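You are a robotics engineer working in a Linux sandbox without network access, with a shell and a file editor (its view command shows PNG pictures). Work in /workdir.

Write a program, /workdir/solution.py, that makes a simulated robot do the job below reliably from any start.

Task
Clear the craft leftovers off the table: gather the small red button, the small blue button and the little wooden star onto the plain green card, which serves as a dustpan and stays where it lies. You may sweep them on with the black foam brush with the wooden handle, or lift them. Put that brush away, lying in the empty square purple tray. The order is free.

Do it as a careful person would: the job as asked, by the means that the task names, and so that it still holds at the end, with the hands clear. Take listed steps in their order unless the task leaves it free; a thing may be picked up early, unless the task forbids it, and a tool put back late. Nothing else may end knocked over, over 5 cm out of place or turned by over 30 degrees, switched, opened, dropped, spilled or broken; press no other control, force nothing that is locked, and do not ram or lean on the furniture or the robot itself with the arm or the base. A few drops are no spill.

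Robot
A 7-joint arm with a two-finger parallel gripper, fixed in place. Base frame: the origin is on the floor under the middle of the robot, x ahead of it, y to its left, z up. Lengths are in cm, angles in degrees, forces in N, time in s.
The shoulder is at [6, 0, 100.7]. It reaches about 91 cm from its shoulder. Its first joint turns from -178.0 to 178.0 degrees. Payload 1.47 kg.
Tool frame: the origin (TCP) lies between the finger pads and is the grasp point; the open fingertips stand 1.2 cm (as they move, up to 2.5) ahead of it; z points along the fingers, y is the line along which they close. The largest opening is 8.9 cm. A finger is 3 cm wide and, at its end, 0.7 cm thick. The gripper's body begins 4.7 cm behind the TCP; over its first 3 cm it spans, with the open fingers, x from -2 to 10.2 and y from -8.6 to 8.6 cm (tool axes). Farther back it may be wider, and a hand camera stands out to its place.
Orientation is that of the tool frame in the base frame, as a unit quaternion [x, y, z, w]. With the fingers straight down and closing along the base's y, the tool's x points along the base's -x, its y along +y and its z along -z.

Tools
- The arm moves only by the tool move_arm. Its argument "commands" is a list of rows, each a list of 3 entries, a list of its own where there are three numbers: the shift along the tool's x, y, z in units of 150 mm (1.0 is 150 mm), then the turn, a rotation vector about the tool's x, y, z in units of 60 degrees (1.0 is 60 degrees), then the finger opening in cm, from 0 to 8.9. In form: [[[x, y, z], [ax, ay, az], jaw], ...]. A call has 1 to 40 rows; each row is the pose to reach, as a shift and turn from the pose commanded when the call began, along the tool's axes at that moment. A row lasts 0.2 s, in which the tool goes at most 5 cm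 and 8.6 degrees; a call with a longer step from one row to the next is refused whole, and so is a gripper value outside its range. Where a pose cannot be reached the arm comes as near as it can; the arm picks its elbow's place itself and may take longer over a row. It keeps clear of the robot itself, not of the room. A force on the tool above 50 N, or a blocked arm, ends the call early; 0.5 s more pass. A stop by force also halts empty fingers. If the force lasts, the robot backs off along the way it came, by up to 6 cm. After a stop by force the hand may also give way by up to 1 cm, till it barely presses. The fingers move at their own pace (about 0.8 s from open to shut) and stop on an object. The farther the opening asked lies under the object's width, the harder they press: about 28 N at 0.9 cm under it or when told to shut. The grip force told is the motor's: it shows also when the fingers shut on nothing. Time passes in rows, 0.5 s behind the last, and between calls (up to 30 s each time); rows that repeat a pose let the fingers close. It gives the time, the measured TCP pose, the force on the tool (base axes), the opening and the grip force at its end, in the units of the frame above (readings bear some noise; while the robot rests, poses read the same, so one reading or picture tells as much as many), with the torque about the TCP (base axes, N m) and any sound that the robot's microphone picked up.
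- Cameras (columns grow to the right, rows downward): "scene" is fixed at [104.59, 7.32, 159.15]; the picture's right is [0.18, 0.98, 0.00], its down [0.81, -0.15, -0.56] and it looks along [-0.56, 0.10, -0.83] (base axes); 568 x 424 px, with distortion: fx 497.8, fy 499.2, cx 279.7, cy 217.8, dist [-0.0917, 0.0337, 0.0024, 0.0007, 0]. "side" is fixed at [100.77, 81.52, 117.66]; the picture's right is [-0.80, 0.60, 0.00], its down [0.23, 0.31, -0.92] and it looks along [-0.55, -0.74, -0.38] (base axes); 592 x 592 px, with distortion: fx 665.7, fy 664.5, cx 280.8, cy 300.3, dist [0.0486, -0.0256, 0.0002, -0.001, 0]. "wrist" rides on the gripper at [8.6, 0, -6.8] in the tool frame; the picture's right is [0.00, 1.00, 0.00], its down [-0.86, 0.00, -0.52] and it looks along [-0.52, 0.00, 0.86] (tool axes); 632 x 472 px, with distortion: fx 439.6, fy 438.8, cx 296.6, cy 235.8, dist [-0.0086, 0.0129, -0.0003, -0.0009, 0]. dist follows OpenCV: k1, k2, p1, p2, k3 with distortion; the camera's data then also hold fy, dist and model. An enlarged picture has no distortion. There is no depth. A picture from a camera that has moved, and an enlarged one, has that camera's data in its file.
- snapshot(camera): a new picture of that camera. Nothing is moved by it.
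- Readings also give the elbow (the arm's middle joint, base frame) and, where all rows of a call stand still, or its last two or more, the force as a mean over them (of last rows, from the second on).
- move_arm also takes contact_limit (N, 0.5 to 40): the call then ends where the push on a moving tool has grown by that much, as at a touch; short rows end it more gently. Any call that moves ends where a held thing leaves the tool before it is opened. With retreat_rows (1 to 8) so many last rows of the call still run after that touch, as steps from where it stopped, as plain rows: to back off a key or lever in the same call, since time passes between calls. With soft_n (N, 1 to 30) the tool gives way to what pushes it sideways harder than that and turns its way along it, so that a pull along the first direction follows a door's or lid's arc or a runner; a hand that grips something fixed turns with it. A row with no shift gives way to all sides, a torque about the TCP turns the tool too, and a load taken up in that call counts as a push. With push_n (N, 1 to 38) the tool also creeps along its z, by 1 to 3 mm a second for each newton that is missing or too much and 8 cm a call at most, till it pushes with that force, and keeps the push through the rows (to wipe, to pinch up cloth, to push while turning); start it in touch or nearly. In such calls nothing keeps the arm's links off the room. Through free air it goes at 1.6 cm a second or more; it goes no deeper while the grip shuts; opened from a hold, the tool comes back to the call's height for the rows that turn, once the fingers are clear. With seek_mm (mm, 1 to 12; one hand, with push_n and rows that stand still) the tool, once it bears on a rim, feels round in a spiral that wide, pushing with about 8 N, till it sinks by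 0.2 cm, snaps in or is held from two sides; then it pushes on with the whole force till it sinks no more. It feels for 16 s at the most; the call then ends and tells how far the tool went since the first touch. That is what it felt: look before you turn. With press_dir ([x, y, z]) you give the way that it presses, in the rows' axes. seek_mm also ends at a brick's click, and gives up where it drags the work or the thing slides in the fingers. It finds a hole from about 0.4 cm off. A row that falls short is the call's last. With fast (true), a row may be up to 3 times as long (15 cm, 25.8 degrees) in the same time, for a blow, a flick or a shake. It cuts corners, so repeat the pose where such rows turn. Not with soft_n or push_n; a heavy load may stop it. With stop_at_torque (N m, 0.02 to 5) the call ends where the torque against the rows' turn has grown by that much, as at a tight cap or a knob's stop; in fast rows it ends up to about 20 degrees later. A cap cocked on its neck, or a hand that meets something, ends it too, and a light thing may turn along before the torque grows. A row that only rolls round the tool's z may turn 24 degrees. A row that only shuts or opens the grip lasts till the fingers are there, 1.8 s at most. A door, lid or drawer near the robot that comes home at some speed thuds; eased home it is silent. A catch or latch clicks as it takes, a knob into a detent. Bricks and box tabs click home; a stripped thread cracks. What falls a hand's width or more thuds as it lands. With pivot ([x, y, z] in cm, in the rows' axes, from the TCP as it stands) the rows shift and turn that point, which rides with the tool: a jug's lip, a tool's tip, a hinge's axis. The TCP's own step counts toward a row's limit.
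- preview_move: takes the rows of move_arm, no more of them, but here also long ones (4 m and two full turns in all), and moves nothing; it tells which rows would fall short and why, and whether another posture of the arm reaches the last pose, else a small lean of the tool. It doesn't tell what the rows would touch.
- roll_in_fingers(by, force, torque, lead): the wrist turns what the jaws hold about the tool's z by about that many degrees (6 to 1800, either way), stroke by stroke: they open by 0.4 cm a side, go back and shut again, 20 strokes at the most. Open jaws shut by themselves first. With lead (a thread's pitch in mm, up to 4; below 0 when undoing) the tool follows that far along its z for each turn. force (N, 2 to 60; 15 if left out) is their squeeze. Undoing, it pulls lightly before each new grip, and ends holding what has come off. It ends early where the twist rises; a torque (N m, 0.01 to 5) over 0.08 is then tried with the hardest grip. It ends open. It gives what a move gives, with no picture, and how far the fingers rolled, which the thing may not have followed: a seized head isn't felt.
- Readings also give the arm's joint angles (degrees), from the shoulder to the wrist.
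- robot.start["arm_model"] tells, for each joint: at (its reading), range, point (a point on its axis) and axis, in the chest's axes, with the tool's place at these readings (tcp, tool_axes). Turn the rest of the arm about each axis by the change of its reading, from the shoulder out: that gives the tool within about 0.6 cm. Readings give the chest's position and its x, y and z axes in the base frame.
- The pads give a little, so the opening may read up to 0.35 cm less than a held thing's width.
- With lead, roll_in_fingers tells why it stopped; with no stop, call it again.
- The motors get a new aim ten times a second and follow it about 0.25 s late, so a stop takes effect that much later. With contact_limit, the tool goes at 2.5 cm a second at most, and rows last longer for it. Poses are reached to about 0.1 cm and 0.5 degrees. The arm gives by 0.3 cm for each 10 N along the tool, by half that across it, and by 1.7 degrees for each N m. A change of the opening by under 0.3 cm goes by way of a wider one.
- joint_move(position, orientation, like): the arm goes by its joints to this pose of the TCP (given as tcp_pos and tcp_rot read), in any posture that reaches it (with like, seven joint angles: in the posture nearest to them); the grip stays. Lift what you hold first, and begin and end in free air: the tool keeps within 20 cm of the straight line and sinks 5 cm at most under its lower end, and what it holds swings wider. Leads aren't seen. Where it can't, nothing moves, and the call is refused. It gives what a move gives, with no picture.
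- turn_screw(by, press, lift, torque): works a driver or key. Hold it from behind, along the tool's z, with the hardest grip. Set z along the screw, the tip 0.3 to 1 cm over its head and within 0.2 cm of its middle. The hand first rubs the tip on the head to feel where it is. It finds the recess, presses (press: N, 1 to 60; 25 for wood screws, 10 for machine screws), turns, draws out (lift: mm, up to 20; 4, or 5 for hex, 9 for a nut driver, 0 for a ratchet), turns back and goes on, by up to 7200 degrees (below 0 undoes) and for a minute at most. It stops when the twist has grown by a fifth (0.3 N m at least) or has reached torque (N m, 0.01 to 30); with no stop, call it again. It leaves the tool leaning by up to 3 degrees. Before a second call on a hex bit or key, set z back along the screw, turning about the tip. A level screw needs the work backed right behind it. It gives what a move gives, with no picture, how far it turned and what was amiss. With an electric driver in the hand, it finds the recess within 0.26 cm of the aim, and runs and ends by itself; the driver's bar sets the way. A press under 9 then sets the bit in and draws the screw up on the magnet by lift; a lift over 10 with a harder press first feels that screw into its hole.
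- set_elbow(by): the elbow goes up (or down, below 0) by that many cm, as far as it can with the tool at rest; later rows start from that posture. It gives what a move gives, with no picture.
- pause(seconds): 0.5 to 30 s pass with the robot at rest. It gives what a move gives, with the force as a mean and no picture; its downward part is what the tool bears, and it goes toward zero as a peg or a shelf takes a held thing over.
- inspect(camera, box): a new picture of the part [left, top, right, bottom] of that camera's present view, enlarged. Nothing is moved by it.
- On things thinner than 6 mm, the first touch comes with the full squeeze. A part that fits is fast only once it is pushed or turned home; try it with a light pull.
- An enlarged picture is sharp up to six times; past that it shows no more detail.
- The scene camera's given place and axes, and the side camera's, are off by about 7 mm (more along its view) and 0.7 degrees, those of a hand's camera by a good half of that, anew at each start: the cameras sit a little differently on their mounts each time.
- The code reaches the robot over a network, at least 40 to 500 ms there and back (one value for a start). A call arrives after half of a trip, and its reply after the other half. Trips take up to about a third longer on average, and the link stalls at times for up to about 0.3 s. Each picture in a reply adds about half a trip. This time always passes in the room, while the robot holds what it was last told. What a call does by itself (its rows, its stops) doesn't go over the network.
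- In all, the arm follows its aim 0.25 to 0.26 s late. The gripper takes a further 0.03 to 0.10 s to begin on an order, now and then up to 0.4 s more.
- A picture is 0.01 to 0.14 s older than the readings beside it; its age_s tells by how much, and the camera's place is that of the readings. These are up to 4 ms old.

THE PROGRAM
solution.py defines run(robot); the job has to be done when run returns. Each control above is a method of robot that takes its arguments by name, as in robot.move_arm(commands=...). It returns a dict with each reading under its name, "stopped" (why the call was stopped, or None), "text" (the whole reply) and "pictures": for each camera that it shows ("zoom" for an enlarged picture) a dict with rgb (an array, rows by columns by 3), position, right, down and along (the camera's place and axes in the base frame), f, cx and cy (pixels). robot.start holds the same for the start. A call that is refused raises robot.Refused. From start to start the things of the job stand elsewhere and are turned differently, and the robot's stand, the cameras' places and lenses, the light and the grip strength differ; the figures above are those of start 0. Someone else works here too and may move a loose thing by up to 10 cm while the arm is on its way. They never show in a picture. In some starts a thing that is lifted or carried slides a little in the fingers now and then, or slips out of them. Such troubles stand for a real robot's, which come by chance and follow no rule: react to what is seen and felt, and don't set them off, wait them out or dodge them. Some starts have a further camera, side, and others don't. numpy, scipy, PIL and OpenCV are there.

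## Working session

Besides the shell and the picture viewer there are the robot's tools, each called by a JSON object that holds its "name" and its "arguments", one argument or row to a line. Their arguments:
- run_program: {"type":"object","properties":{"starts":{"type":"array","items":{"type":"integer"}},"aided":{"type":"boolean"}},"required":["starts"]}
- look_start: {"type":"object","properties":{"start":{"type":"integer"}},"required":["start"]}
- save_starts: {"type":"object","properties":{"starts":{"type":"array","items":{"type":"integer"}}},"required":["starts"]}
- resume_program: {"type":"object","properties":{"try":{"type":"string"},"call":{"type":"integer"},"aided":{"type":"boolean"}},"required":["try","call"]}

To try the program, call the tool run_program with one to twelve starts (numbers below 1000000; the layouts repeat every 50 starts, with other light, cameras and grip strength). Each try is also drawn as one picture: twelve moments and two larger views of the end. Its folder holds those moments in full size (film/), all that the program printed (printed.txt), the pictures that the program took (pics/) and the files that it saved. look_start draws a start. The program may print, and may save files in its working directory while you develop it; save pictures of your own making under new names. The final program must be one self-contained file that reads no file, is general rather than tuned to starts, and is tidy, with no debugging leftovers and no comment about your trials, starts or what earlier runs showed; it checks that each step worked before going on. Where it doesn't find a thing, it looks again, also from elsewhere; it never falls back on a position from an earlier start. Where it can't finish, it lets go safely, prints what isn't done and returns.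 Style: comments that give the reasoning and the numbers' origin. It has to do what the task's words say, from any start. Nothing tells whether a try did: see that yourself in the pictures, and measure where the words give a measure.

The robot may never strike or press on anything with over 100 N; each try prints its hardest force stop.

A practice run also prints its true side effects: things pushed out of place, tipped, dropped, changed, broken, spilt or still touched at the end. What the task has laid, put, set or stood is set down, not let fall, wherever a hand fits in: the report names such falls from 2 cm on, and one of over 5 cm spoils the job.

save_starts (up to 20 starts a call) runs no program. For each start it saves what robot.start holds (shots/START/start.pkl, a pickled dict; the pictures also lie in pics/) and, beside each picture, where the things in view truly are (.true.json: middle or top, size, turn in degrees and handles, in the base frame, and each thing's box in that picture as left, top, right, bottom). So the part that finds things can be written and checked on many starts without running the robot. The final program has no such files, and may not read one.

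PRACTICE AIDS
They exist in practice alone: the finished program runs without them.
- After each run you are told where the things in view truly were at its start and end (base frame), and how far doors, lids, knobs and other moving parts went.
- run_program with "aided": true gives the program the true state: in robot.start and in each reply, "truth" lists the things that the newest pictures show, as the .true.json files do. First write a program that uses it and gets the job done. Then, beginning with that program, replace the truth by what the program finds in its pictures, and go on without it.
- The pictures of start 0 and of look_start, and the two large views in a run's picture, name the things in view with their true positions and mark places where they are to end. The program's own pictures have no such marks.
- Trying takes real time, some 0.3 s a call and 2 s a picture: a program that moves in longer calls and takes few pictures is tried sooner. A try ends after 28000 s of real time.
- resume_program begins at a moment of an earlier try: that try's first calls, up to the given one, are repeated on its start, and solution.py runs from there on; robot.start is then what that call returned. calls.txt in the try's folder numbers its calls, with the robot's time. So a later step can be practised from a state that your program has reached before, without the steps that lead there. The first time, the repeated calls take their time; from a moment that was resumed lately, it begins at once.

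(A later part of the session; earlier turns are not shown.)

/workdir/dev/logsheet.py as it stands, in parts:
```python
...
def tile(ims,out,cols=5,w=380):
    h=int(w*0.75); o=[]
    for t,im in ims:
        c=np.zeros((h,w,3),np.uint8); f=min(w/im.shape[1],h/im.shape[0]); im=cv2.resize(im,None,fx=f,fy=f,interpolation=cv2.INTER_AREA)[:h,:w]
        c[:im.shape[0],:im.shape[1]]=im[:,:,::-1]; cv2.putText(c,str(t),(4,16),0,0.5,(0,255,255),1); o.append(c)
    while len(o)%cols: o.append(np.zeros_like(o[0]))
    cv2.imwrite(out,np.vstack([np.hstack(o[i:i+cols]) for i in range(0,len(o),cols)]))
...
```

{"name": "run_program", "arguments": {
  "starts": [2,3,4,6,7,8,9,10,13,15]
}}

```text
start 2: the program ran to its end; ended at 199 s after 109 calls; force stops 0; side effects: gift tipped; picture: runs/011_start2/film.png
truly, at the start (base frame, cm): button middle [64.1, 24.6, 76.2], turned 168.0 degrees; card blank middle [46.6, 29.4, 76.0], turned -178.0 degrees; button middle [68.3, 14.6, 76.2], turned 15.0 degrees; wooden star middle [46.2, 8.4, 76.2], turned -37.0 degrees; foam paste brush middle [59.8, -6.0, 76.4], turned -13.0 degrees; die tray middle [51.4, -35.5, 76.5], turned 165.0 degrees; frosted plastic shim middle [81.5, -18.5, 76.0], turned -97.0 degrees
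truly, at the end (base frame, cm): button middle [45.4, 29.3, 76.2], turned 158.0 degrees; card blank middle [46.6, 29.4, 76.0], turned -178.0 degrees; button middle [47.9, 26.7, 76.2], turned 3.0 degrees; wooden star middle [47.7, 32.0, 76.2], turned 109.0 degrees; foam paste brush middle [51.5, -35.6, 76.8], turned -59.0 degrees; die tray middle [51.4, -35.5, 76.5], turned 165.0 degrees; ink pad middle [87.0, 34.7, 76.7], turned -96.0 degrees; cutting plate middle [79.5, 3.1, 76.1], turned -85.0 degrees; ink pad lid middle [85.0, 44.5, 76.6], turned -81.0 degrees
Setback (star): it slipped out of the fingers.
Done: both buttons and the star lie on the card, and the brush lies in the tray.

start 3: the program ran to its end; ended at 171 s after 99 calls; force stops 0; side effects: none; picture: runs/011_start3/film.png
truly, at the start (base frame, cm): button middle [61.5, 44.4, 76.2], turned -115.0 degrees; card blank middle [44.9, 17.6, 76.0], turned -38.0 degrees; button middle [42.6, 7.2, 76.2], turned 3.0 degrees; wooden star middle [61.1, 22.5, 76.2], turned -67.0 degrees; foam paste brush middle [49.4, -13.3, 76.4], turned -57.0 degrees; die tray middle [58.1, -32.8, 76.5], turned -56.0 degrees; frosted plastic shim middle [76.5, -23.5, 76.0], turned -97.0 degrees; cutting plate middle [74.5, -1.9, 76.1], turned -85.0 degrees
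truly, at the end (base frame, cm): button middle [44.0, 18.3, 76.2], turned 132.0 degrees; card blank middle [45.0, 17.6, 76.0], turned -38.0 degrees; button middle [44.1, 15.0, 76.2], turned -46.0 degrees; wooden star middle [47.5, 19.0, 76.2], turned -78.0 degrees; foam paste brush middle [58.1, -32.9, 76.8], turned -10.0 degrees; die tray middle [58.1, -32.8, 76.5], turned -56.0 degrees; cutting plate middle [74.5, -1.9, 76.1], turned -85.0 degrees; magnetic sheet middle [81.7, 7.0, 76.3], turned -93.0 degrees; cutting plate middle [81.7, 7.0, 76.1], turned -93.0 degrees; ink pad middle [82.0, 29.7, 76.7], turned -96.0 degrees; bare clear stamp middle [84.6, 13.1, 76.1], turned -104.0 degrees; ink pad lid middle [80.0, 39.5, 76.6], turned -81.0 degrees
truly, parts that move: folder flap turns from 0 (shut) to 165 (open) degrees: -0.2 at the start, -0.2 to -0.2 on the way, -0.2 at the end; punch lever turns from 0 (shut) to 14 (open) degrees: -0 at the start, -0 to -0 on the way, -0 at the end; calendar door turns from 0 (shut) to 115 (open) degrees: -0 at the start, -0 to -0 on the way, -0 at the end; calendar door turns from 0 (shut) to 115 (open) degrees: 7 at the start, 7 to 7 on the way, 7 at the end; torn end flap turns from 75 (shut) to 0 (open) degrees: -0 at the start, -0 to -0 on the way, -0 at the end; calendar door turns from 0 (shut) to 115 (open) degrees: 7 at the start, 7 to 7 on the way, 7 at the end
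Done: both buttons and the star lie on the card, and the brush lies in the tray.

start 4: the program ran to its end; ended at 166 s after 98 calls; force stops 0; side effects: none; picture: runs/011_start4/film.png
truly, at the start (base frame, cm): button middle [54.8, 30.3, 76.2], turned -71.0 degrees; card blank middle [60.6, 15.7, 76.0], turned -30.0 degrees; button middle [53.4, 12.4, 76.2], turned -143.0 degrees; wooden star middle [58.6, 47.5, 76.2], turned 64.0 degrees; foam paste brush middle [57.7, 3.4, 76.4], turned 9.0 degrees; die tray middle [57.0, -39.1, 76.5], turned 149.0 degrees
truly, at the end (base frame, cm): button middle [59.6, 16.3, 76.2], turned -176.0 degrees; card blank middle [60.6, 15.7, 76.0], turned -30.0 degrees; button middle [60.2, 13.0, 76.2], turned 178.0 degrees; wooden star middle [62.8, 17.5, 76.2], turned 43.0 degrees; foam paste brush middle [56.9, -39.2, 76.8], turned -76.0 degrees; die tray middle [57.0, -39.1, 76.5], turned 149.0 degrees; cutting plate middle [79.5, 8.1, 76.1], turned -85.0 degrees; magnetic sheet middle [86.7, 17.0, 76.3], turned -93.0 degrees; cutting plate middle [86.7, 17.0, 76.1], turned -93.0 degrees; bare clear stamp middle [89.6, 23.1, 76.1], turned -104.0 degrees; piece of tape middle [91.2, 13.7, 76.5], turned -93.0 degrees; card strip middle [91.2, 16.6, 76.5], turned -93.0 degrees; frosted plastic shim middle [81.5, -13.5, 76.0], turned -97.0 degrees; ink pad middle [87.0, 39.7, 76.7], turned -96.0 degrees; torn end flap middle [95.4, 28.2, 76.7], turned to -0.0 degrees (shut 75.0, open 0.0); calendar door middle [98.5, 11.5, 77.7], turned to -0.0 degrees (shut 0.0, open 115.0)
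truly, parts that move: torn end flap turns from 75 (shut) to 0 (open) degrees: -0 at the start, -0 to -0 on the way, -0 at the end; calendar door turns from 0 (shut) to 115 (open) degrees: -0 at the start, -0 to 7 on the way, -0 at the end; calendar door turns from 0 (shut) to 115 (open) degrees: -0 at the start, -0 to -0 on the way, -0 at the end; calendar door turns from 0 (shut) to 115 (open) degrees: -0 at the start, -0 to -0 on the way, -0 at the end; calendar door turns from 0 (shut) to 115 (open) degrees: 3 at the start, 3 to 3 on the way, 3 at the end; folder flap turns from 0 (shut) to 165 (open) degrees: -0.2 at the start, -0.2 to -0.2 on the way, -0.2 at the end; calendar door turns from 0 (shut) to 115 (open) degrees: 7 at the start, 7 to 7 on the way, 7 at the end
Done: both buttons and the star lie on the card, and the brush lies in the tray.

start 6: the program ran to its end; ended at 188 s after 98 calls; force stops 0; side effects: none; picture: runs/011_start6/film.png
truly, at the start (base frame, cm): button middle [63.3, 30.3, 76.2], turned 64.0 degrees; card blank middle [63.5, 13.2, 76.0], turned -75.0 degrees; button middle [50.7, 17.2, 76.2], turned -69.0 degrees; wooden star middle [59.0, 7.0, 76.2], turned 73.0 degrees; foam paste brush middle [44.8, 5.9, 76.4], turned 26.0 degrees; die tray middle [57.2, -20.4, 76.5], turned -102.0 degrees; cutting plate middle [74.5, -1.9, 76.1], turned -85.0 degrees
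truly, at the end (base frame, cm): button middle [63.3, 14.1, 76.2], turned 110.0 degrees; card blank middle [63.6, 13.1, 76.0], turned -75.0 degrees; button middle [61.3, 11.4, 76.2], turned -158.0 degrees; wooden star middle [66.3, 12.8, 76.2], turned 34.0 degrees; foam paste brush middle [57.4, -20.5, 76.8], turned -57.0 degrees; die tray middle [57.2, -20.4, 76.5], turned -102.0 degrees; cutting plate middle [74.5, -1.9, 76.1], turned -85.0 degrees; magnetic sheet middle [81.7, 7.0, 76.3], turned -93.0 degrees; cutting plate middle [81.7, 7.0, 76.1], turned -93.0 degrees; card strip middle [86.2, 6.6, 76.5], turned -93.0 degrees; ink pad middle [82.0, 29.7, 76.7], turned -96.0 degrees; torn end flap middle [90.4, 18.2, 76.7], turned to -0.0 degrees (shut 75.0, open 0.0); calendar door middle [91.5, 21.1, 78.7], turned to 7.0 degrees (shut 0.0, open 115.0); ink pad lid middle [80.0, 39.5, 76.6], turned -81.0 degrees; calendar door middle [92.7, 25.2, 78.8], turned to -0.0 degrees (shut 0.0, open 115.0); calendar door middle [94.7, 17.6, 78.2], turned to -0.0 degrees (shut 0.0, open 115.0)
truly, parts that move: torn end flap turns from 75 (shut) to 0 (open) degrees: -0 at the start, -0 to -0 on the way, -0 at the end; calendar door turns from 0 (shut) to 115 (open) degrees: 7 at the start, 7 to 7 on the way, 7 at the end; calendar door turns from 0 (shut) to 115 (open) degrees: -0 at the start, -0 to -0 on the way, -0 at the end; calendar door turns from 0 (shut) to 115 (open) degrees: -0 at the start, -0 to -0 on the way, -0 at the end; calendar door turns from 0 (shut) to 115 (open) degrees: -0 at the start, -0 to -0 on the way, -0 at the end; calendar door turns from 0 (shut) to 115 (open) degrees: -0 at the start, -0 to -0 on the way, -0 at the end; calendar door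 turns from 0 (shut) to 115 (open) degrees: -0 at the start, -0 to 7 on the way, -0 at the end; calendar door turns from 0 (shut) to 115 (open) degrees: -0 at the start, -0 to -0 on the way, -0 at the end
Done: both buttons and the star lie on the card, and the brush lies in the tray.

start 7: the program ran to its end; ended at 199 s after 108 calls; force stops 0; side effects: none; picture: runs/011_start7/film.png
truly, at the start (base frame, cm): button middle [67.5, 16.2, 76.2], turned -53.0 degrees; card blank middle [54.0, 8.2, 76.0], turned 89.0 degrees; button middle [58.5, -0.1, 76.2], turned -163.0 degrees; wooden star middle [68.1, 21.6, 76.2], turned 105.0 degrees; foam paste brush middle [58.7, -9.5, 76.4], turned -58.0 degrees; die tray middle [56.9, -25.2, 76.5], turned 140.0 degrees
truly, at the end (base frame, cm): button middle [51.3, 6.9, 76.2], turned 20.0 degrees; card blank middle [54.1, 8.1, 76.0], turned 89.0 degrees; button middle [56.6, 6.9, 76.2], turned -82.0 degrees; wooden star middle [54.3, 9.3, 76.2], turned 123.0 degrees; foam paste brush middle [57.0, -25.3, 76.8], turned 5.0 degrees; die tray middle [56.9, -25.2, 76.5], turned 140.0 degrees; cutting plate middle [79.5, 3.1, 76.1], turned -85.0 degrees; magnetic sheet middle [86.7, 12.0, 76.3], turned -93.0 degrees; cutting plate middle [86.7, 12.0, 76.1], turned -93.0 degrees; bare clear stamp middle [89.6, 18.1, 76.1], turned -104.0 degrees; piece of tape middle [91.2, 8.7, 76.5], turned -93.0 degrees; card strip middle [91.2, 11.6, 76.5], turned -93.0 degrees; frosted plastic shim middle [81.5, -18.5, 76.0], turned -97.0 degrees
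truly, parts that move: torn end flap turns from 75 (shut) to 0 (open) degrees: -0 at the start, -0 to -0 on the way, -0 at the end; calendar door turns from 0 (shut) to 115 (open) degrees: -0 at the start, -0 to 7 on the way, -0 at the end; calendar door turns from 0 (shut) to 115 (open) degrees: -0 at the start, -0 to -0 on the way, -0 at the end; calendar door turns from 0 (shut) to 115 (open) degrees: -0 at the start, -0 to -0 on the way, -0 at the end; calendar door turns from 0 (shut) to 115 (open) degrees: 3 at the start, 3 to 3 on the way, 3 at the end; calendar door turns from 0 (shut) to 115 (open) degrees: 7 at the start, 7 to 7 on the way, 7 at the end
Setback (red button): it slipped out of the fingers.
Done: both buttons and the star lie on the card, and the brush lies in the tray.

start 8: the program ran to its end; ended at 181 s after 110 calls; force stops 0; side effects: none; picture: runs/011_start8/film.png
truly, at the start (base frame, cm): button middle [52.8, 26.8, 76.2], turned 168.0 degrees; card blank middle [50.3, 6.0, 76.0], turned -144.0 degrees; button middle [68.0, -1.5, 76.2], turned 60.0 degrees; wooden star middle [47.6, 47.6, 76.2], turned 26.0 degrees; foam paste brush middle [63.1, 16.5, 76.4], turned 173.0 degrees; die tray middle [61.5, -16.4, 76.5], turned -94.0 degrees
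truly, at the end (base frame, cm): button middle [49.2, 5.3, 76.2], turned 119.0 degrees; card blank middle [50.4, 6.0, 76.0], turned -144.0 degrees; button middle [52.7, 4.6, 76.2], turned 110.0 degrees; wooden star middle [49.7, 8.8, 76.2], turned 71.0 degrees; foam paste brush middle [60.0, -18.6, 76.8], turned 123.0 degrees; die tray middle [60.1, -18.7, 76.5], turned -103.0 degrees; cutting plate middle [79.5, 3.1, 76.1], turned -85.0 degrees; magnetic sheet middle [86.7, 12.0, 76.3], turned -93.0 degrees; cutting plate middle [86.7, 12.0, 76.1], turned -93.0 degrees; frosted plastic shim middle [81.5, -18.5, 76.0], turned -97.0 degrees; bare clear stamp middle [89.6, 18.1, 76.1], turned -104.0 degrees; card strip middle [91.2, 11.6, 76.5], turned -93.0 degrees
truly, parts that move: torn end flap turns from 75 (shut) to 0 (open) degrees: -0 at the start, -0 to -0 on the way, -0 at the end; calendar door turns from 0 (shut) to 115 (open) degrees: 7 at the start, 7 to 7 on the way, 7 at the end; calendar door turns from 0 (shut) to 115 (open) degrees: -0 at the start, -0 to -0 on the way, -0 at the end; calendar door turns from 0 (shut) to 115 (open) degrees: 7 at the start, 7 to 7 on the way, 7 at the end
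Setback (brush): it slipped out of the fingers.
Done: both buttons and the star lie on the card, and the brush lies in the tray.

start 9: the program ran to its end; ended at 154 s after 98 calls; force stops 0; side effects: none; picture: runs/011_start9/film.png
truly, at the start (base frame, cm): button middle [60.3, 13.9, 76.2], turned 44.0 degrees; card blank middle [55.3, 25.8, 76.0], turned -88.0 degrees; button middle [63.7, 17.3, 76.2], turned 133.0 degrees; wooden star middle [42.7, 12.7, 76.2], turned -139.0 degrees; foam paste brush middle [54.7, 4.4, 76.4], turned -164.0 degrees; die tray middle [57.1, -13.2, 76.5], turned 115.0 degrees; card blank middle [72.5, -44.5, 76.0], turned -86.0 degrees; frosted plastic shim middle [76.5, -18.5, 76.0], turned -97.0 degrees; card blank middle [72.0, -53.0, 76.0], turned -93.0 degrees
truly, at the end (base frame, cm): button middle [55.3, 26.8, 76.2], turned 86.0 degrees; card blank middle [55.3, 25.8, 76.0], turned -88.0 degrees; button middle [52.8, 24.5, 76.2], turned -165.0 degrees; wooden star middle [58.1, 24.9, 76.2], turned -18.0 degrees; foam paste brush middle [56.8, -13.0, 76.8], turned 159.0 degrees; die tray middle [57.1, -13.2, 76.5], turned 115.0 degrees; cutting plate middle [74.5, 3.1, 76.1], turned -85.0 degrees; magnetic sheet middle [81.7, 12.0, 76.3], turned -93.0 degrees; cutting plate middle [81.7, 12.0, 76.1], turned -93.0 degrees
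truly, parts that move: folder flap turns from 0 (shut) to 165 (open) degrees: -0.2 at the start, -0.2 to -0.2 on the way, -0.2 at the end
Done: both buttons and the star lie on the card, and the brush lies in the tray.

start 10: the program ran to its end; ended at 159 s after 98 calls; force stops 0; side effects: none; picture: runs/011_start10/film.png
truly, at the start (base frame, cm): button middle [44.8, 26.4, 76.2], turned -78.0 degrees; card blank middle [63.1, -12.8, 76.0], turned 43.0 degrees; button middle [59.7, 10.9, 76.2], turned 76.0 degrees; wooden star middle [57.5, 19.3, 76.2], turned 103.0 degrees; foam paste brush middle [51.5, -6.5, 76.4], turned 117.0 degrees; die tray middle [56.4, -32.9, 76.5], turned -124.0 degrees; cutting plate middle [74.5, -1.9, 76.1], turned -85.0 degrees; frosted plastic shim middle [76.5, -23.5, 76.0], turned -97.0 degrees; magnetic sheet middle [81.7, 7.0, 76.3], turned -93.0 degrees; cutting plate middle [81.7, 7.0, 76.1], turned -93.0 degrees
truly, at the end (base frame, cm): button middle [62.3, -13.7, 76.2], turned -86.0 degrees; card blank middle [63.2, -12.8, 76.0], turned 43.0 degrees; button middle [65.6, -14.1, 76.2], turned 101.0 degrees; wooden star middle [62.3, -10.2, 76.2], turned 151.0 degrees; foam paste brush middle [56.3, -32.6, 76.8], turned 101.0 degrees; die tray middle [56.4, -32.9, 76.5], turned -124.0 degrees; cutting plate middle [74.5, -1.9, 76.1], turned -85.0 degrees; frosted plastic shim middle [76.5, -23.5, 76.0], turned -97.0 degrees; magnetic sheet middle [81.7, 7.0, 76.3], turned -93.0 degrees; cutting plate middle [81.7, 7.0, 76.1], turned -93.0 degrees; card blank middle [72.5, -49.5, 76.0], turned -86.0 degrees; folder flap middle [90.0, -40.5, 76.2], turned to -0.2 degrees (shut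 0.0, open 165.0); embossing folder middle [90.0, -40.5, 76.1], turned -85.0 degrees; die-cutting machine middle [103.9, -11.1, 81.3], turned -119.0 degrees
truly, parts that move: folder flap turns from 0 (shut) to 165 (open) degrees: -0.2 at the start, -0.2 to -0.2 on the way, -0.2 at the end
Done: both buttons and the star lie on the card, and the brush lies in the tray.

start 13: the program ran to its end; ended at 163 s after 98 calls; force stops 0; side effects: none; picture: runs/011_start13/film.png
truly, at the start (base frame, cm): button middle [53.5, 2.2, 76.2], turned 79.0 degrees; card blank middle [65.2, 22.5, 76.0], turned 67.0 degrees; button middle [57.0, 5.5, 76.2], turned 122.0 degrees; wooden star middle [61.1, 35.7, 76.2], turned -166.0 degrees; foam paste brush middle [55.0, -7.9, 76.4], turned -114.0 degrees; die tray middle [47.2, -29.6, 76.5], turned 101.0 degrees; frosted plastic shim middle [76.5, -18.5, 76.0], turned -97.0 degrees; cutting plate middle [74.5, 3.1, 76.1], turned -85.0 degrees
truly, at the end (base frame, cm): button middle [65.7, 23.4, 76.2], turned 137.0 degrees; card blank middle [65.3, 22.5, 76.0], turned 67.0 degrees; button middle [67.2, 20.5, 76.2], turned 175.0 degrees; wooden star middle [62.5, 22.3, 76.2], turned 166.0 degrees; foam paste brush middle [46.9, -29.4, 76.8], turned 145.0 degrees; die tray middle [47.2, -29.6, 76.5], turned 101.0 degrees; magnetic sheet middle [81.7, 12.0, 76.3], turned -93.0 degrees; cutting plate middle [81.7, 12.0, 76.1], turned -93.0 degrees; bare clear stamp middle [84.6, 18.1, 76.1], turned -104.0 degrees; cutting plate middle [74.5, 3.1, 76.1], turned -85.0 degrees; ink pad middle [82.0, 34.7, 76.7], turned -96.0 degrees; card strip middle [86.2, 11.6, 76.5], turned -93.0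 degrees; torn end flap middle [90.4, 23.2, 76.7], turned to -0.0 degrees (shut 75.0, open 0.0); calendar door middle [91.5, 26.0, 78.7], turned to 7.0 degrees (shut 0.0, open 115.0); ink pad lid middle [80.0, 44.5, 76.6], turned -81.0 degrees; calendar door middle [92.7, 30.2, 78.8], turned to -0.0 degrees (shut 0.0, open 115.0)
truly, parts that move: torn end flap turns from 75 (shut) to 0 (open) degrees: -0 at the start, -0 to -0 on the way, -0 at the end; calendar door turns from 0 (shut) to 115 (open) degrees: 7 at the start, 7 to 7 on the way, 7 at the end; calendar door turns from 0 (shut) to 115 (open) degrees: -0 at the start, -0 to -0 on the way, -0 at the end; calendar door turns from 0 (shut) to 115 (open) degrees: 7 at the start, -0 to 7 on the way, -0 at the end; folder flap turns from 0 (shut) to 165 (open) degrees: -0.2 at the start, -0.2 to -0.2 on the way, -0.2 at the end; calendar door turns from 0 (shut) to 115 (open) degrees: -0 at the start, -0 to -0 on the way, -0 at the end; calendar door turns from 0 (shut) to 115 (open) degrees: -0 at the start, -0 to -0 on the way, -0 at the end; calendar door turns from 0 (shut) to 115 (open) degrees: 3 at the start, 3 to 3 on the way, 3 at the end
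Done: both buttons and the star lie on the card, and the brush lies in the tray.

start 15: the program ran to its end; ended at 154 s after 98 calls; force stops 0; side effects: none; picture: runs/011_start15/film.png
truly, at the start (base frame, cm): button middle [63.0, 33.4, 76.2], turned 170.0 degrees; card blank middle [53.1, -3.7, 76.0], turned 157.0 degrees; button middle [63.5, 23.6, 76.2], turned -69.0 degrees; wooden star middle [55.3, 29.2, 76.2], turned -7.0 degrees; foam paste brush middle [65.8, 4.8, 76.4], turned 160.0 degrees; die tray middle [54.3, -34.2, 76.5], turned -133.0 degrees
truly, at the end (base frame, cm): button middle [52.1, -3.3, 76.2], turned 75.0 degrees; card blank middle [53.1, -3.7, 76.0], turned 157.0 degrees; button middle [53.0, -6.5, 76.2], turned -110.0 degrees; wooden star middle [54.9, -1.6, 76.2], turned -18.0 degrees; foam paste brush middle [53.9, -34.3, 76.8], turned -178.0 degrees; die tray middle [54.3, -34.2, 76.5], turned -133.0 degrees; cutting plate middle [79.5, 3.1, 76.1], turned -85.0 degrees; frosted plastic shim middle [81.5, -18.5, 76.0], turned -97.0 degrees; magnetic sheet middle [86.7, 12.0, 76.3], turned -93.0 degrees; cutting plate middle [86.7, 12.0, 76.1], turned -93.0 degrees; piece of tape middle [91.2, 8.7, 76.5], turned -93.0 degrees; card strip middle [91.2, 11.6, 76.5], turned -93.0 degrees; bare clear stamp middle [89.6, 18.1, 76.1], turned -104.0 degrees
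truly, parts that move: calendar door turns from 0 (shut) to 115 (open) degrees: -0 at the start, -0 to -0 on the way, -0 at the end; calendar door turns from 0 (shut) to 115 (open) degrees: -0 at the start, -0 to -0 on the way, -0 at the end; torn end flap turns from 75 (shut) to 0 (open) degrees: -0 at the start, -0 to -0 on the way, -0 at the end; folder flap turns from 0 (shut) to 165 (open) degrees: -0.2 at the start, -0.2 to -0.2 on the way, -0.2 at the end; calendar door turns from 0 (shut) to 115 (open) degrees: 7 at the start, -0 to 7 on the way, -0 at the end
Done: both buttons and the star lie on the card, and the brush lies in the tray.
```

View /workdir/runs/011_start2/film.png

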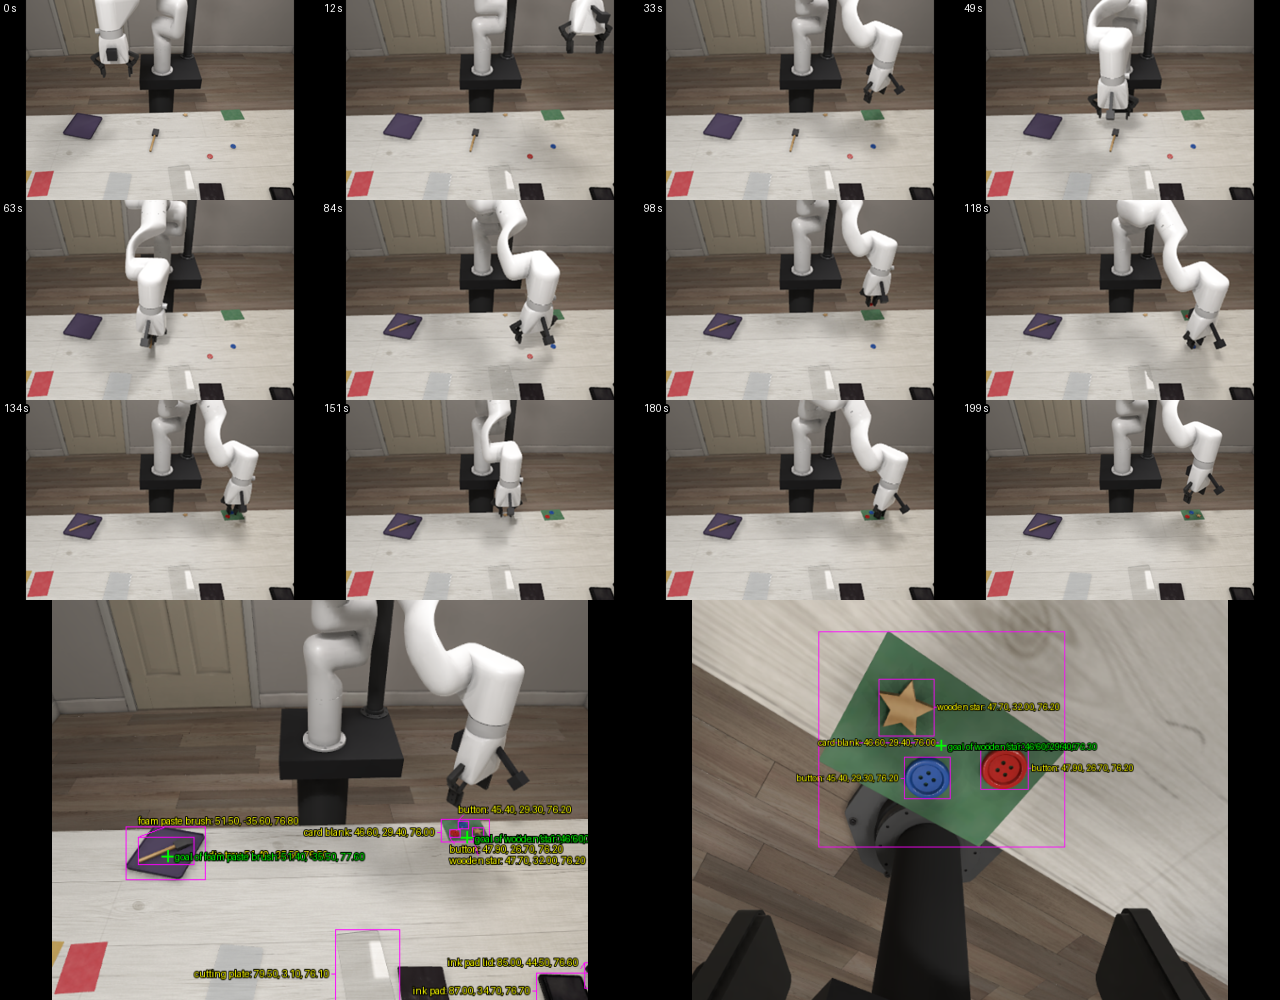

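```bash
cd /workdir && grep -vE "^look" runs/011_start2/dbg.txt | cut -c1-420; echo; grep -E "^look" runs/011_start2/dbg.txt | cut -c1-150
```

```text
bearings 77.0 {'card': (xy=([45.84, 29.43]), yaw=93.0, fit=0.97, shown=1.0), 'tray': (xy=([ 50.57, -35.51]), yaw=76.0, fit=0.97, shown=1.0), 'brush': (xy=([59.03, -5.85]), yaw=347.0, fit=0.89, shown=1.0), 'red button': (xy=([67.53, 14.7 ]), yaw=0.0, fit=0.93, shown=1.0), 'blue button': (xy=([63.29, 24.73]), yaw=0.0, fit=0.92, shown=1.0), 'star': (xy=([45.33,  8.34]), yaw=53.5, fit=0.80, shown=1.0)}
table 76.02
mount [-0.02 -0.73  1.1   0.03  0.1   0.53] 0.01
hover brush (xy=([59.69, -6.03]), yaw=346.5, fit=0.86, shown=0.98) [-0.16  0.06] (([62.38, -6.7 , 78.56]), yaw=(-13.50), lean=([0., 0.]))
touch -0.04 [ 0.09  0.   -0.04]
not recognised brush []
shut 0.84 28.0 -0.03
land (xy=([ 51.15, -35.29]), yaw=76.0, fit=0.95, shown=0.81) [ 51.36 -35.64  76.86] (([ 52.75, -37.95,  78.9 ]), yaw=(-59.16), lean=([ 0.04, -0.06]))
release 0.03 0.84
confirm brush (xy=([ 51.47, -35.62]), yaw=300.5, fit=0.87, shown=1.0) True
hover red button (xy=([68.31, 14.59]), yaw=0.0, fit=0.95, shown=1.0) [-0.02  0.03] (([68.33, 14.56, 78.51]), yaw=(13.14), lean=([0., 0.]))
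touch -0.06 [ 0.1  -0.11 -0.05]
shut 2.17 27.4 -0.03
land (xy=([46.58, 29.35]), yaw=92.0, fit=0.98, shown=1.0) [47.77 26.79 76.26] (([47.82, 26.79, 78.57]), yaw=(2.67), lean=([0.05, 0.05]))
release 0.00 2.17
confirm red button (xy=([47.76, 26.84]), yaw=0.0, fit=0.95, shown=1.0) True
hover blue button (xy=([64.14, 24.6 ]), yaw=0.0, fit=0.95, shown=1.0) [0.02 0.01] (([64.12, 24.59, 78.51]), yaw=(22.92), lean=([0., 0.]))
touch -0.04 [ 0.03  0.   -0.03]
shut 2.19 27.5 -0.04
land (xy=([46.57, 29.36]), yaw=92.0, fit=0.98, shown=1.0) [45.47 29.32 76.27] (([45.46, 29.32, 78.56]), yaw=(-3.39), lean=([-0.03, -0.02]))
release -0.00 2.19
confirm blue button (xy=([45.38, 29.31]), yaw=0.0, fit=0.95, shown=1.0) True
hover star (xy=([46.06,  8.32]), yaw=53.0, fit=0.79, shown=1.0) [-0.03  0.06] (([46.1 ,  8.26, 78.51]), yaw=(-1.00), lean=([0., 0.]))
touch -0.04 [-0.04  0.05 -0.03]
shut 2.3 24.9 -0.04
slip clock: 156.5; tcp_pos: [44.44, 20.04, 81.34]; tcp_rot: [1.0, 0.00, -0.00, 0.00]; contact_force: [-2.8, 2.6, -0.1]; torque: [-0.3, -0.22, 0.0]; finger_gap: 1.28; gripper_force: 0.0; joint angles: [14.5, 8.1, 12.9, 135.6, -3.1, 36.6, 28.8]; elbow: [14.71, 3.67, 129.16]; joints allow a turn about the tool's z of: [150.0, -210.0]; chest position: [-0.02, 0.03, 100.69]; chest axes: [[1.0, 0.00, 0.00], [-0.00, 1.0, -0
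hover star (xy=([46.  , 15.71]), yaw=53.0, fit=0.78, shown=1.0) [0.05 0.07] (([45.96, 15.64, 78.51]), yaw=(-1.00), lean=([0., 0.]))
touch -0.02 [ 0.05 -0.31 -0.02]
shut 2.26 23.7 -0.04
land (xy=([46.57, 29.38]), yaw=92.0, fit=0.98, shown=1.0) [47.58 32.02 76.27] (([47.62, 32.05, 78.56]), yaw=(37.59), lean=([-0.  , -0.09]))
release -0.02 2.26
confirm star (xy=([47.55, 31.93]), yaw=18.5, fit=0.86, shown=1.0) True
confirm brush (xy=([ 51.52, -35.64]), yaw=300.5, fit=0.88, shown=1.0) True
confirm red button (xy=([47.85, 26.66]), yaw=0.0, fit=0.95, shown=1.0) True
confirm blue button (xy=([45.36, 29.26]), yaw=0.0, fit=0.95, shown=1.0) True
confirm star (xy=([47.54, 31.93]), yaw=18.5, fit=0.86, shown=1.0) True

look 4.8 [53.99, 0.03, 111.99] [0.96, 0.0, 0.26, -0.00] 8.85 None [0.2, -22.5, -0.2, 126.2, 0.2, 45.3, 0.0]
look 7.7 [53.87, -29.92, 112.04] [0.96, 0.0, 0.26, -0.00] 8.85 None [-5.0, -2.6, -32.6, 104.3, 21.2, 54.7, -46.7]
look 11.9 [54.15, 29.92, 111.82] [0.96, 0.0, 0.26, 0.00] 8.85 None [5.8, -2.0, 31.7, 104.1, -21.6, 54.5, 46.7]
look 17.4 [44.46, 28.4, 87.03] [0.94, 0.31, 0.00, 0.0] 8.85 None [8.2, 9.7, 29.0, 123.6, -6.4, 47.8, 4.6]
look 32.9 [45.24, 28.47, 86.35] [0.95, 0.30, -0.00, -0.00] 8.89 None [8.7, 11.9, 28.1, 122.0, -7.3, 47.9, 5.2]
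look 36.5 [44.46, 30.74, 84.27] [0.92, -0.37, -0.00, -0.00] 8.89 None [20.8, 14.5, 18.4, 121.5, -6.1, 44.8, 87.1]
look 40.0 [48.05, 30.34, 95.22] [0.95, 0.30, 0.0, 0.0] 8.89 None [11.8, 11.1, 25.9, 107.1, -5.4, 63.1, 4.0]
look 43.5 [47.14, 26.96, 84.23] [0.53, 0.84, -0.00, -0.00] 8.89 None [2.9, 16.3, 31.6, 121.2, -11.9, 45.8, -74.1]
look 49.0 [58.67, -5.81, 89.22] [0.99, -0.05, -0.00, -0.00] 8.89 None [-10.8, 16.0, 4.8, 109.4, -1.4, 54.9, 0.9]
look 51.9 [62.23, -6.82, 82.89] [0.99, -0.11, 0.00, 0.00] 1.96 None [-11.9, 27.5, 5.6, 103.8, -3.6, 48.8, 9.2]
look 57.6 [62.31, -6.64, 78.52] [0.99, -0.11, 0.0, 0.00] 1.96 None [-11.4, 32.0, 5.2, 104.7, -4.1, 43.4, 9.7]
look 65.8 [48.76, -32.89, 82.05] [0.87, -0.49, 0.0, 0.00] 0.84 brush [-28.5, 24.1, -9.7, 111.1, 5.4, 45.2, 17.6]
look 78.6 [52.63, -36.5, 94.34] [0.94, -0.32, 0.0, 0.00] 8.85 None [-32.4, 24.8, -7.1, 88.2, 3.1, 67.1, -2.1]
look 84.3 [65.55, 14.18, 84.44] [0.99, 0.11, -0.00, 0.0] 8.85 None [3.7, 35.2, 12.3, 89.2, -8.4, 56.7, 5.3]
look 86.3 [68.4, 14.68, 82.97] [0.99, 0.11, 0.0, -0.00] 3.29 None [4.8, 42.0, 11.6, 80.5, -9.0, 58.4, 5.0]
look 91.6 [68.41, 14.48, 78.46] [0.99, 0.11, 0.0, -0.00] 3.29 None [5.0, 45.7, 10.9, 81.8, -9.7, 53.3, 5.2]
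look 98.3 [43.69, 28.59, 81.97] [1.0, 0.01, 0.00, -0.00] 2.17 red button [20.7, 13.8, 16.7, 127.0, -6.0, 39.8, 39.4]
look 111.0 [45.42, 28.47, 86.28] [0.95, 0.30, 0.0, 0.00] 8.89 None [15.5, 11.5, 21.1, 122.0, -5.8, 47.4, 4.1]
look 113.7 [61.29, 23.91, 84.26] [0.97, 0.20, -0.00, 0.00] 8.89 None [12.7, 33.5, 13.2, 92.4, -9.0, 55.2, 5.7]
look 115.8 [64.2, 24.69, 82.92] [0.98, 0.19, -0.00, 0.00] 3.32 None [13.8, 40.5, 12.4, 83.0, -9.6, 57.8, 5.5]
look 121.0 [64.17, 24.6, 78.48] [0.98, 0.19, -0.00, 0.00] 3.32 None [14.0, 44.1, 11.7, 84.8, -10.4, 52.3, 5.9]
look 127.3 [43.52, 29.37, 82.03] [1.0, 0.01, 0.00, -0.00] 2.19 blue button [24.3, 14.1, 13.9, 126.3, -5.2, 40.1, 39.6]
look 140.3 [45.36, 28.53, 86.25] [0.95, 0.30, 0.0, -0.00] 8.88 None [18.6, 11.2, 17.8, 122.1, -4.4, 47.2, 3.4]
look 143.0 [43.21, 7.82, 84.14] [0.99, 0.10, 0.00, -0.00] 8.88 None [5.8, -5.1, 6.0, 145.6, 1.2, 39.4, -1.0]
look 145.5 [46.11, 8.21, 83.01] [1.0, -0.00, -0.00, 0.0] 3.3 None [5.2, 1.8, 6.3, 140.1, -0.2, 38.3, 12.5]
look 150.7 [46.02, 8.37, 78.48] [1.0, -0.00, -0.00, 0.0] 3.3 None [5.5, 8.4, 6.1, 141.5, -1.7, 30.3, 13.9]
look 159.2 [42.35, 18.61, 84.24] [0.97, 0.23, -0.00, 0.00] 8.87 None [13.0, -0.1, 14.2, 139.7, -0.1, 40.6, -0.2]
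look 161.5 [46.11, 15.29, 82.97] [1.0, -0.01, 0.0, 0.00] 3.34 None [10.5, 5.1, 10.4, 136.0, -1.6, 39.0, 23.4]
look 167.1 [46.05, 15.4, 78.49] [1.0, -0.01, 0.0, 0.00] 3.34 None [11.0, 11.5, 9.8, 137.3, -3.9, 31.4, 25.1]
look 172.8 [43.35, 29.19, 82.01] [1.0, 0.01, 0.0, 0.00] 2.26 star [22.2, 14.0, 16.1, 126.4, -6.5, 40.5, 41.1]
look 185.8 [45.33, 28.4, 86.21] [0.95, 0.30, -0.00, 0.0] 8.89 None [14.8, 11.5, 21.7, 122.1, -5.8, 47.5, 4.2]
look 190.8 [52.72, -36.82, 94.42] [0.94, -0.32, -0.00, -0.00] 8.89 None [-26.5, 26.1, -14.9, 86.6, 7.1, 68.4, -4.6]
look 198.5 [45.35, 28.45, 86.19] [0.95, 0.30, 0.00, 0.00] 8.89 None [16.4, 11.4, 20.2, 122.1, -5.7, 47.3, 4.5]
```

```bash
cd /workdir && grep -ril gift shots start0 | head; python3 -c "
import json,glob
f=glob.glob('shots/2/pics/*scene*.true.json')[0]; print(json.dumps(json.load(open(f)))[:1500])"; for s in 7 8; do echo == $s; grep -vE "^look|^bearings" runs/011_start$s/dbg.txt | cut -c1-330 | head -18; done
```

```text
shots/3/start.pkl
shots/101/start.pkl
{"time_s": 0.0, "things": [{"name": "button", "centre": [64.1, 24.6, 76.2], "size": [2.2, 2.1, 0.4], "yaw": 168.0, "tilt": 0, "foot_top_z": [76.0, 76.4], "box": [433, 305, 445, 315]}, {"name": "card blank", "centre": [46.6, 29.4, 76.0], "size": [6.6, 9.2, 0.0], "yaw": -178.0, "tilt": 0, "foot_top_z": [76.0, 76.0], "box": [412, 232, 463, 256]}, {"name": "button", "centre": [68.3, 14.6, 76.2], "size": [2.2, 2.1, 0.4], "yaw": 15.0, "tilt": 0, "foot_top_z": [76.0, 76.4], "box": [384, 327, 396, 337]}, {"name": "wooden star", "centre": [46.2, 8.4, 76.2], "size": [2.4, 2.3, 0.4], "yaw": -37.0, "tilt": 0, "foot_top_z": [76.0, 76.4], "box": [332, 240, 343, 248]}, {"name": "foam paste brush", "centre": [59.8, -6.0, 76.4], "size": [11.4, 2.4, 0.9], "yaw": -13.0, "tilt": 0, "foot_top_z":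 [76.0, 76.9], "box": [261, 272, 282, 322]}, {"name": "die tray", "centre": [51.4, -35.5, 76.5], "size": [12.5, 12.5, 1.0], "yaw": 165.0, "tilt": 0, "foot_top_z": [76.0, 77.0], "box": [78, 240, 162, 296]}, {"name": "frosted plastic shim", "centre": [81.5, -18.5, 76.0], "size": [7.6, 15.2, 0.1], "yaw": -97.0, "tilt": 0, "foot_top_z": [76.0, 76.1], "box": [156, 365, 224, 445]}]}
== 7
table 76.03
mount [-0.4  -0.28  0.11 -0.01  0.36 -0.47] 0.02
hover brush (xy=([58.76, -9.69]), yaw=302.5, fit=0.83, shown=0.97) [ 0.1  -0.08] (([ 60.06, -11.8 ,  78.58]), yaw=(-57.49), lean=([0., 0.]))
touch -0.06 [ 0.06 -0.03 -0.06]
not recognised brush [(xy=([58.75, -9.63]), yaw=302.5, fit=0.70, shown=0.60)]
shut 0.85 22.0 -0.04
land (xy=([ 56.68, -25.24]), yaw=50.0, fit=0.97, shown=0.82) [ 57.07 -25.2   76.88] (([ 59.74, -24.97,  78.91]), yaw=(5.11), lean=([0.15, 0.02]))
release 0.05 0.85
confirm brush (xy=([ 56.92, -25.23]), yaw=5.0, fit=0.88, shown=1.0) True
hover red button (xy=([58.56, -0.13]), yaw=0.0, fit=0.94, shown=1.0) [ 0.07 -0.06] (([58.49, -0.07, 78.52]), yaw=(-50.07), lean=([0., 0.]))
touch -0.02 [ 0.06  0.06 -0.02]
shut 2.21 17.5 -0.02
slip clock: 95.8; tcp_pos: [54.7, 4.29, 81.86]; tcp_rot: [0.80, 0.59, 0.00, -0.00]; contact_force: [-1.0, 0.6, 0.4]; torque: [-0.04, -0.02, 0.0]; finger_gap: 1.23; gripper_force: 0.0; joint angles: [-12.7, 16.7, 18.1, 123.3, -7.7, 41.1, -61.9]; elbow: [19.37, -1.17, 127.12]; joints allow a turn about the tool's z of: [250.0, -15
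hover blue button (xy=([67.58, 16.24]), yaw=0.0, fit=0.92, shown=1.0) [0.09 0.03] (([67.49, 16.21, 78.52]), yaw=(14.77), lean=([0., 0.]))
touch -0.03 [-0.1   0.13 -0.02]
shut 2.19 17.6 -0.02
land (xy=([54.03,  8.16]), yaw=-1.0, fit=0.94, shown=1.0) [51.41  7.1  76.26] (([51.41,  7.07, 78.58]), yaw=(88.88), lean=([0.03, 0.05]))
release -0.03 2.19
== 8
table 76.02
mount [ 0.06 -0.25 -0.33 -0.24  0.32  0.03] 0.01
hover brush (xy=([62.93, 16.51]), yaw=173.5, fit=0.83, shown=1.0) [-0.02  0.03] (([62.45, 16.54, 78.57]), yaw=(-6.49), lean=([0., 0.]))
touch -0.03 [ 0.08 -0.04 -0.03]
not recognised brush []
shut 0.83 27.3 -0.02
slip clock: 57.1; tcp_pos: [59.4, -13.72, 81.77]; tcp_rot: [0.91, -0.41, 0.0, -0.00]; contact_force: [0.1, 0.9, 0.0]; torque: [-0.04, 0.01, 0.01]; finger_gap: 0.02; gripper_force: 22.0; joint angles: [-3.5, 26.5, -12.0, 108.1, 7.8, 46.1, 29.0]; elbow: [23.69, -2.28, 124.5]; joints allow a turn about the tool's z of: [180.0, -240
hover red button (xy=([68.1 , -1.52]), yaw=0.0, fit=0.95, shown=1.0) [0.04 0.  ] (([68.06, -1.52, 78.52]), yaw=(-11.40), lean=([0., 0.]))
touch -0.02 [ 0.15 -0.06 -0.02]
shut 2.13 22.1 -0.03
land (xy=([50.35,  6.03]), yaw=126.0, fit=0.94, shown=1.0) [52.77  4.57 76.25] (([52.9 ,  4.67, 78.57]), yaw=(35.58), lean=([0.04, 0.04]))
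release -0.02 2.13
confirm red button (xy=([52.67,  4.61]), yaw=0.0, fit=0.91, shown=1.0) True
hover blue button (xy=([52.9 , 26.84]), yaw=0.0, fit=0.93, shown=1.0) [0.09 0.02] (([52.8 , 26.83, 78.52]), yaw=(29.82), lean=([0., 0.]))
touch -0.04 [-0.02 -0.   -0.04]
shut 2.19 21.9 -0.03
land (xy=([50.36,  6.01]), yaw=126.0, fit=0.95, shown=1.0) [49.47  5.37 76.26] (([49.43,  5.37, 78.57]), yaw=(-2.96), lean=([0.08, 0.02]))
release 0.01 2.19
```

```bash
cd /workdir && ls runs/011_start2/pics | sed -n 22,36p; python3 - <<'E'
import cv2,glob,numpy as np
fs=sorted(glob.glob('runs/011_start2/pics/*.png'))
sel=[fs[i] for i in range(len(fs))][24:33]
import sys; sys.path.insert(0,'.')
from dev.logsheet import tile
tile([(f.split('/')[-1],cv2.imread(f)[:,:,::-1]) for f in sel],'dev/o.png',3,420)
E
```

```text
028_wrist.png
031_wrist.json
031_wrist.png
033_wrist.json
033_wrist.png
037_wrist.json
037_wrist.png
042_wrist.json
042_wrist.png
051_wrist.json
051_wrist.png
054_wrist.json
054_wrist.png
056_wrist.json
056_wrist.png
```

View /workdir/dev/o.png

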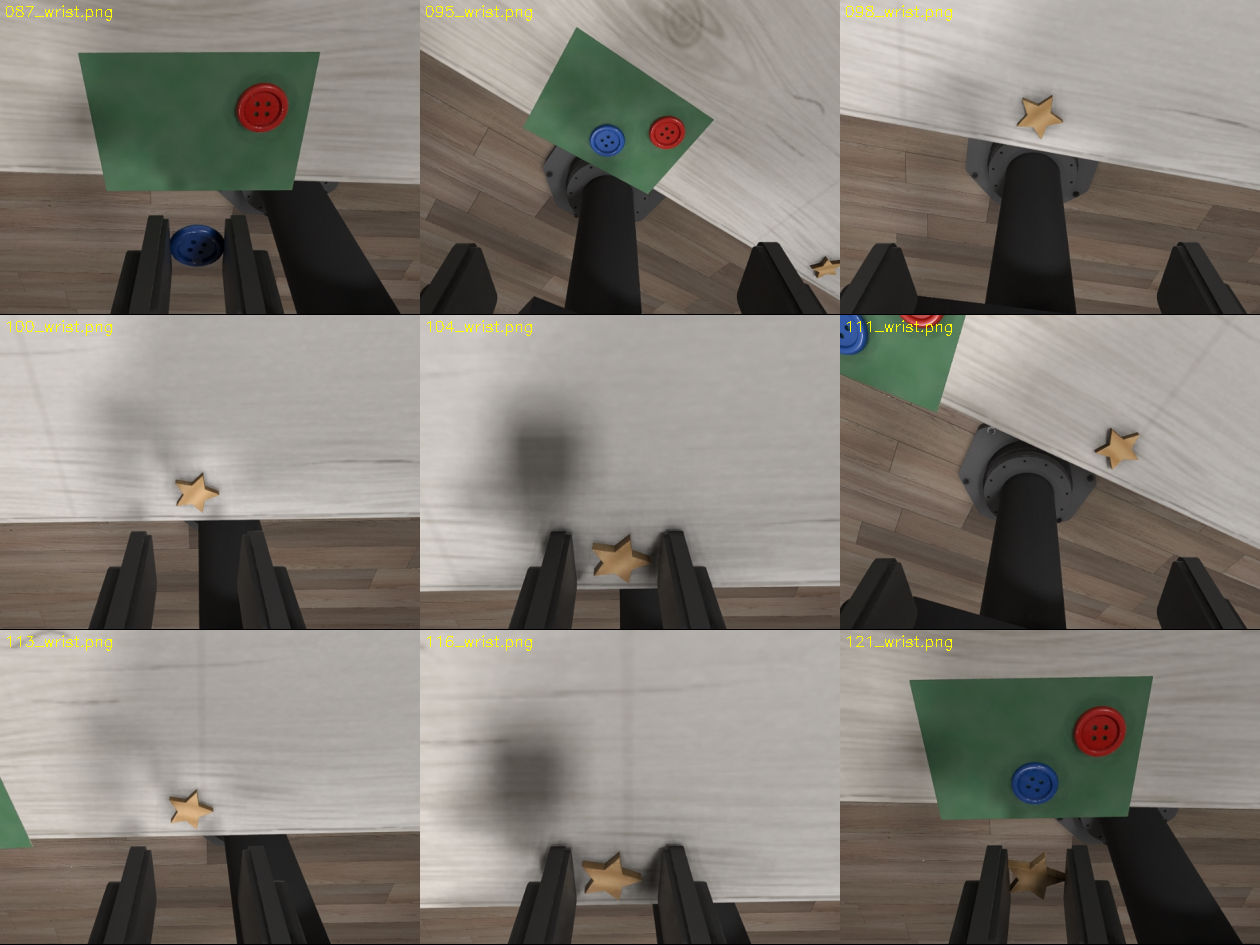

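```bash
cd /workdir && grep -vE "^look|^bearings" runs/011_start8/dbg.txt | cut -c1-330 | tail -n +19; grep -E "^(bearings)" runs/011_start8/dbg.txt | cut -c1-200;  grep -vE "^look|^bearings" runs/011_start7/dbg.txt | cut -c1-200 | tail -n +19; python3 - <<'E'
import cv2,glob,numpy as np
fs=sorted(glob.glob('runs/011_start8/pics/*wrist.png'))
import sys; sys.path.insert(0,'.')
from dev.logsheet import tile
print(len(fs))
sel=fs[8:12]+fs[-13:-5]
tile([(f.split('/')[-1],cv2.imread(f)[:,:,::-1]) for f in sel],'dev/o2.png',4,330)
E
```

```text
confirm blue button (xy=([49.27,  5.32]), yaw=0.0, fit=0.93, shown=1.0) True
hover star (xy=([47.65, 47.48]), yaw=45.0, fit=0.87, shown=1.0) [0.05 0.05] (([47.6 , 47.43, 78.52]), yaw=(27.0), lean=([0., 0.]))
touch -0.04 [ 0.02 -0.05 -0.04]
not recognised star [(xy=([47.68, 47.54]), yaw=43.5, fit=0.56, shown=1.0)]
shut 2.23 24.7 -0.03
land (xy=([50.4 ,  6.02]), yaw=126.0, fit=0.94, shown=1.0) [49.76  8.77 76.26] (([49.77,  8.79, 78.57]), yaw=(71.33), lean=([0.07, 0.03]))
release 0.01 2.23
confirm star (xy=([49.81,  8.71]), yaw=18.0, fit=0.86, shown=1.0) True
not recognised brush [(xy=([ 64.03, -17.88]), yaw=140.0, fit=0.87, shown=0.62)]
hover brush (xy=([ 64.03, -17.65]), yaw=140.5, fit=0.81, shown=1.0) [-0.05  0.2 ] (([ 63.7 , -17.53,  78.92]), yaw=(-39.99), lean=([0., 0.]))
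touch -0.00 [ 0.2 -0.   0. ]
not recognised brush []
shut 0.85 27.8 0.35
land (xy=([ 59.98, -18.56]), yaw=78.0, fit=0.97, shown=0.82) [ 59.76 -18.23  76.81] (([ 59.54, -17.89,  78.9 ]), yaw=(-57.12), lean=([-0.01,  0.08]))
release -0.00 0.85
confirm brush (xy=([ 59.85, -18.43]), yaw=122.5, fit=0.87, shown=1.0) True
confirm brush (xy=([ 59.89, -18.5 ]), yaw=122.5, fit=0.85, shown=1.0) True
confirm red button (xy=([52.7 ,  4.61]), yaw=0.0, fit=0.92, shown=1.0) True
confirm blue button (xy=([49.24,  5.31]), yaw=0.0, fit=0.93, shown=1.0) True
confirm star (xy=([49.78,  8.69]), yaw=17.5, fit=0.86, shown=1.0) True
bearings 75.5 {'card': (xy=([50.26,  6.26]), yaw=126.0, fit=0.97, shown=1.0), 'tray': (xy=([ 61.57, -16.12]), yaw=86.0, fit=0.97, shown=1.0), 'brush': (xy=([62.96, 16.8 ]), yaw=172.5, fit=0.87, shown=
confirm blue button (xy=([51.32,  7.  ]), yaw=0.0, fit=0.92, shown=1.0) True
hover star (xy=([68.18, 21.59]), yaw=51.0, fit=0.85, shown=1.0) [-0.01 -0.02] (([68.19, 21.61, 78.52]), yaw=(33.0), lean=([0., 0.]))
touch -0.05 [-0.04  0.13 -0.05]
shut 2.24 17.7 -0.05
land (xy=([54.02,  8.2 ]), yaw=-1.0, fit=0.94, shown=1.0) [54.04  9.3  76.29] (([54.  ,  9.24, 78.58]), yaw=(50.95), lean=([-0.1 ,  0.05]))
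release 0.14 2.24
confirm star (xy=([54.3 ,  9.44]), yaw=69.0, fit=0.84, shown=1.0) True
hover red button (xy=([55.76,  3.05]), yaw=0.0, fit=0.95, shown=1.0) [ 0.07 -0.04] (([55.69,  3.09, 78.52]), yaw=(3.55), lean=([0., 0.]))
touch -0.01 [-0.09 -0.01 -0.01]
shut 2.21 21.5 -0.03
land (xy=([54.04,  8.09]), yaw=-1.0, fit=0.94, shown=1.0) [56.62  6.95 76.27] (([56.61,  6.95, 78.57]), yaw=(-32.18), lean=([-0.02, -0.05]))
release 0.01 2.17
confirm red button (xy=([56.56,  6.98]), yaw=0.0, fit=0.91, shown=1.0) True
confirm brush (xy=([ 56.93, -25.23]), yaw=5.0, fit=0.88, shown=1.0) True
confirm red button (xy=([56.56,  6.99]), yaw=0.0, fit=0.91, shown=1.0) True
confirm blue button (xy=([51.4,  6.9]), yaw=0.0, fit=0.93, shown=1.0) True
confirm star (xy=([54.34,  9.33]), yaw=69.0, fit=0.85, shown=1.0) True
35
```

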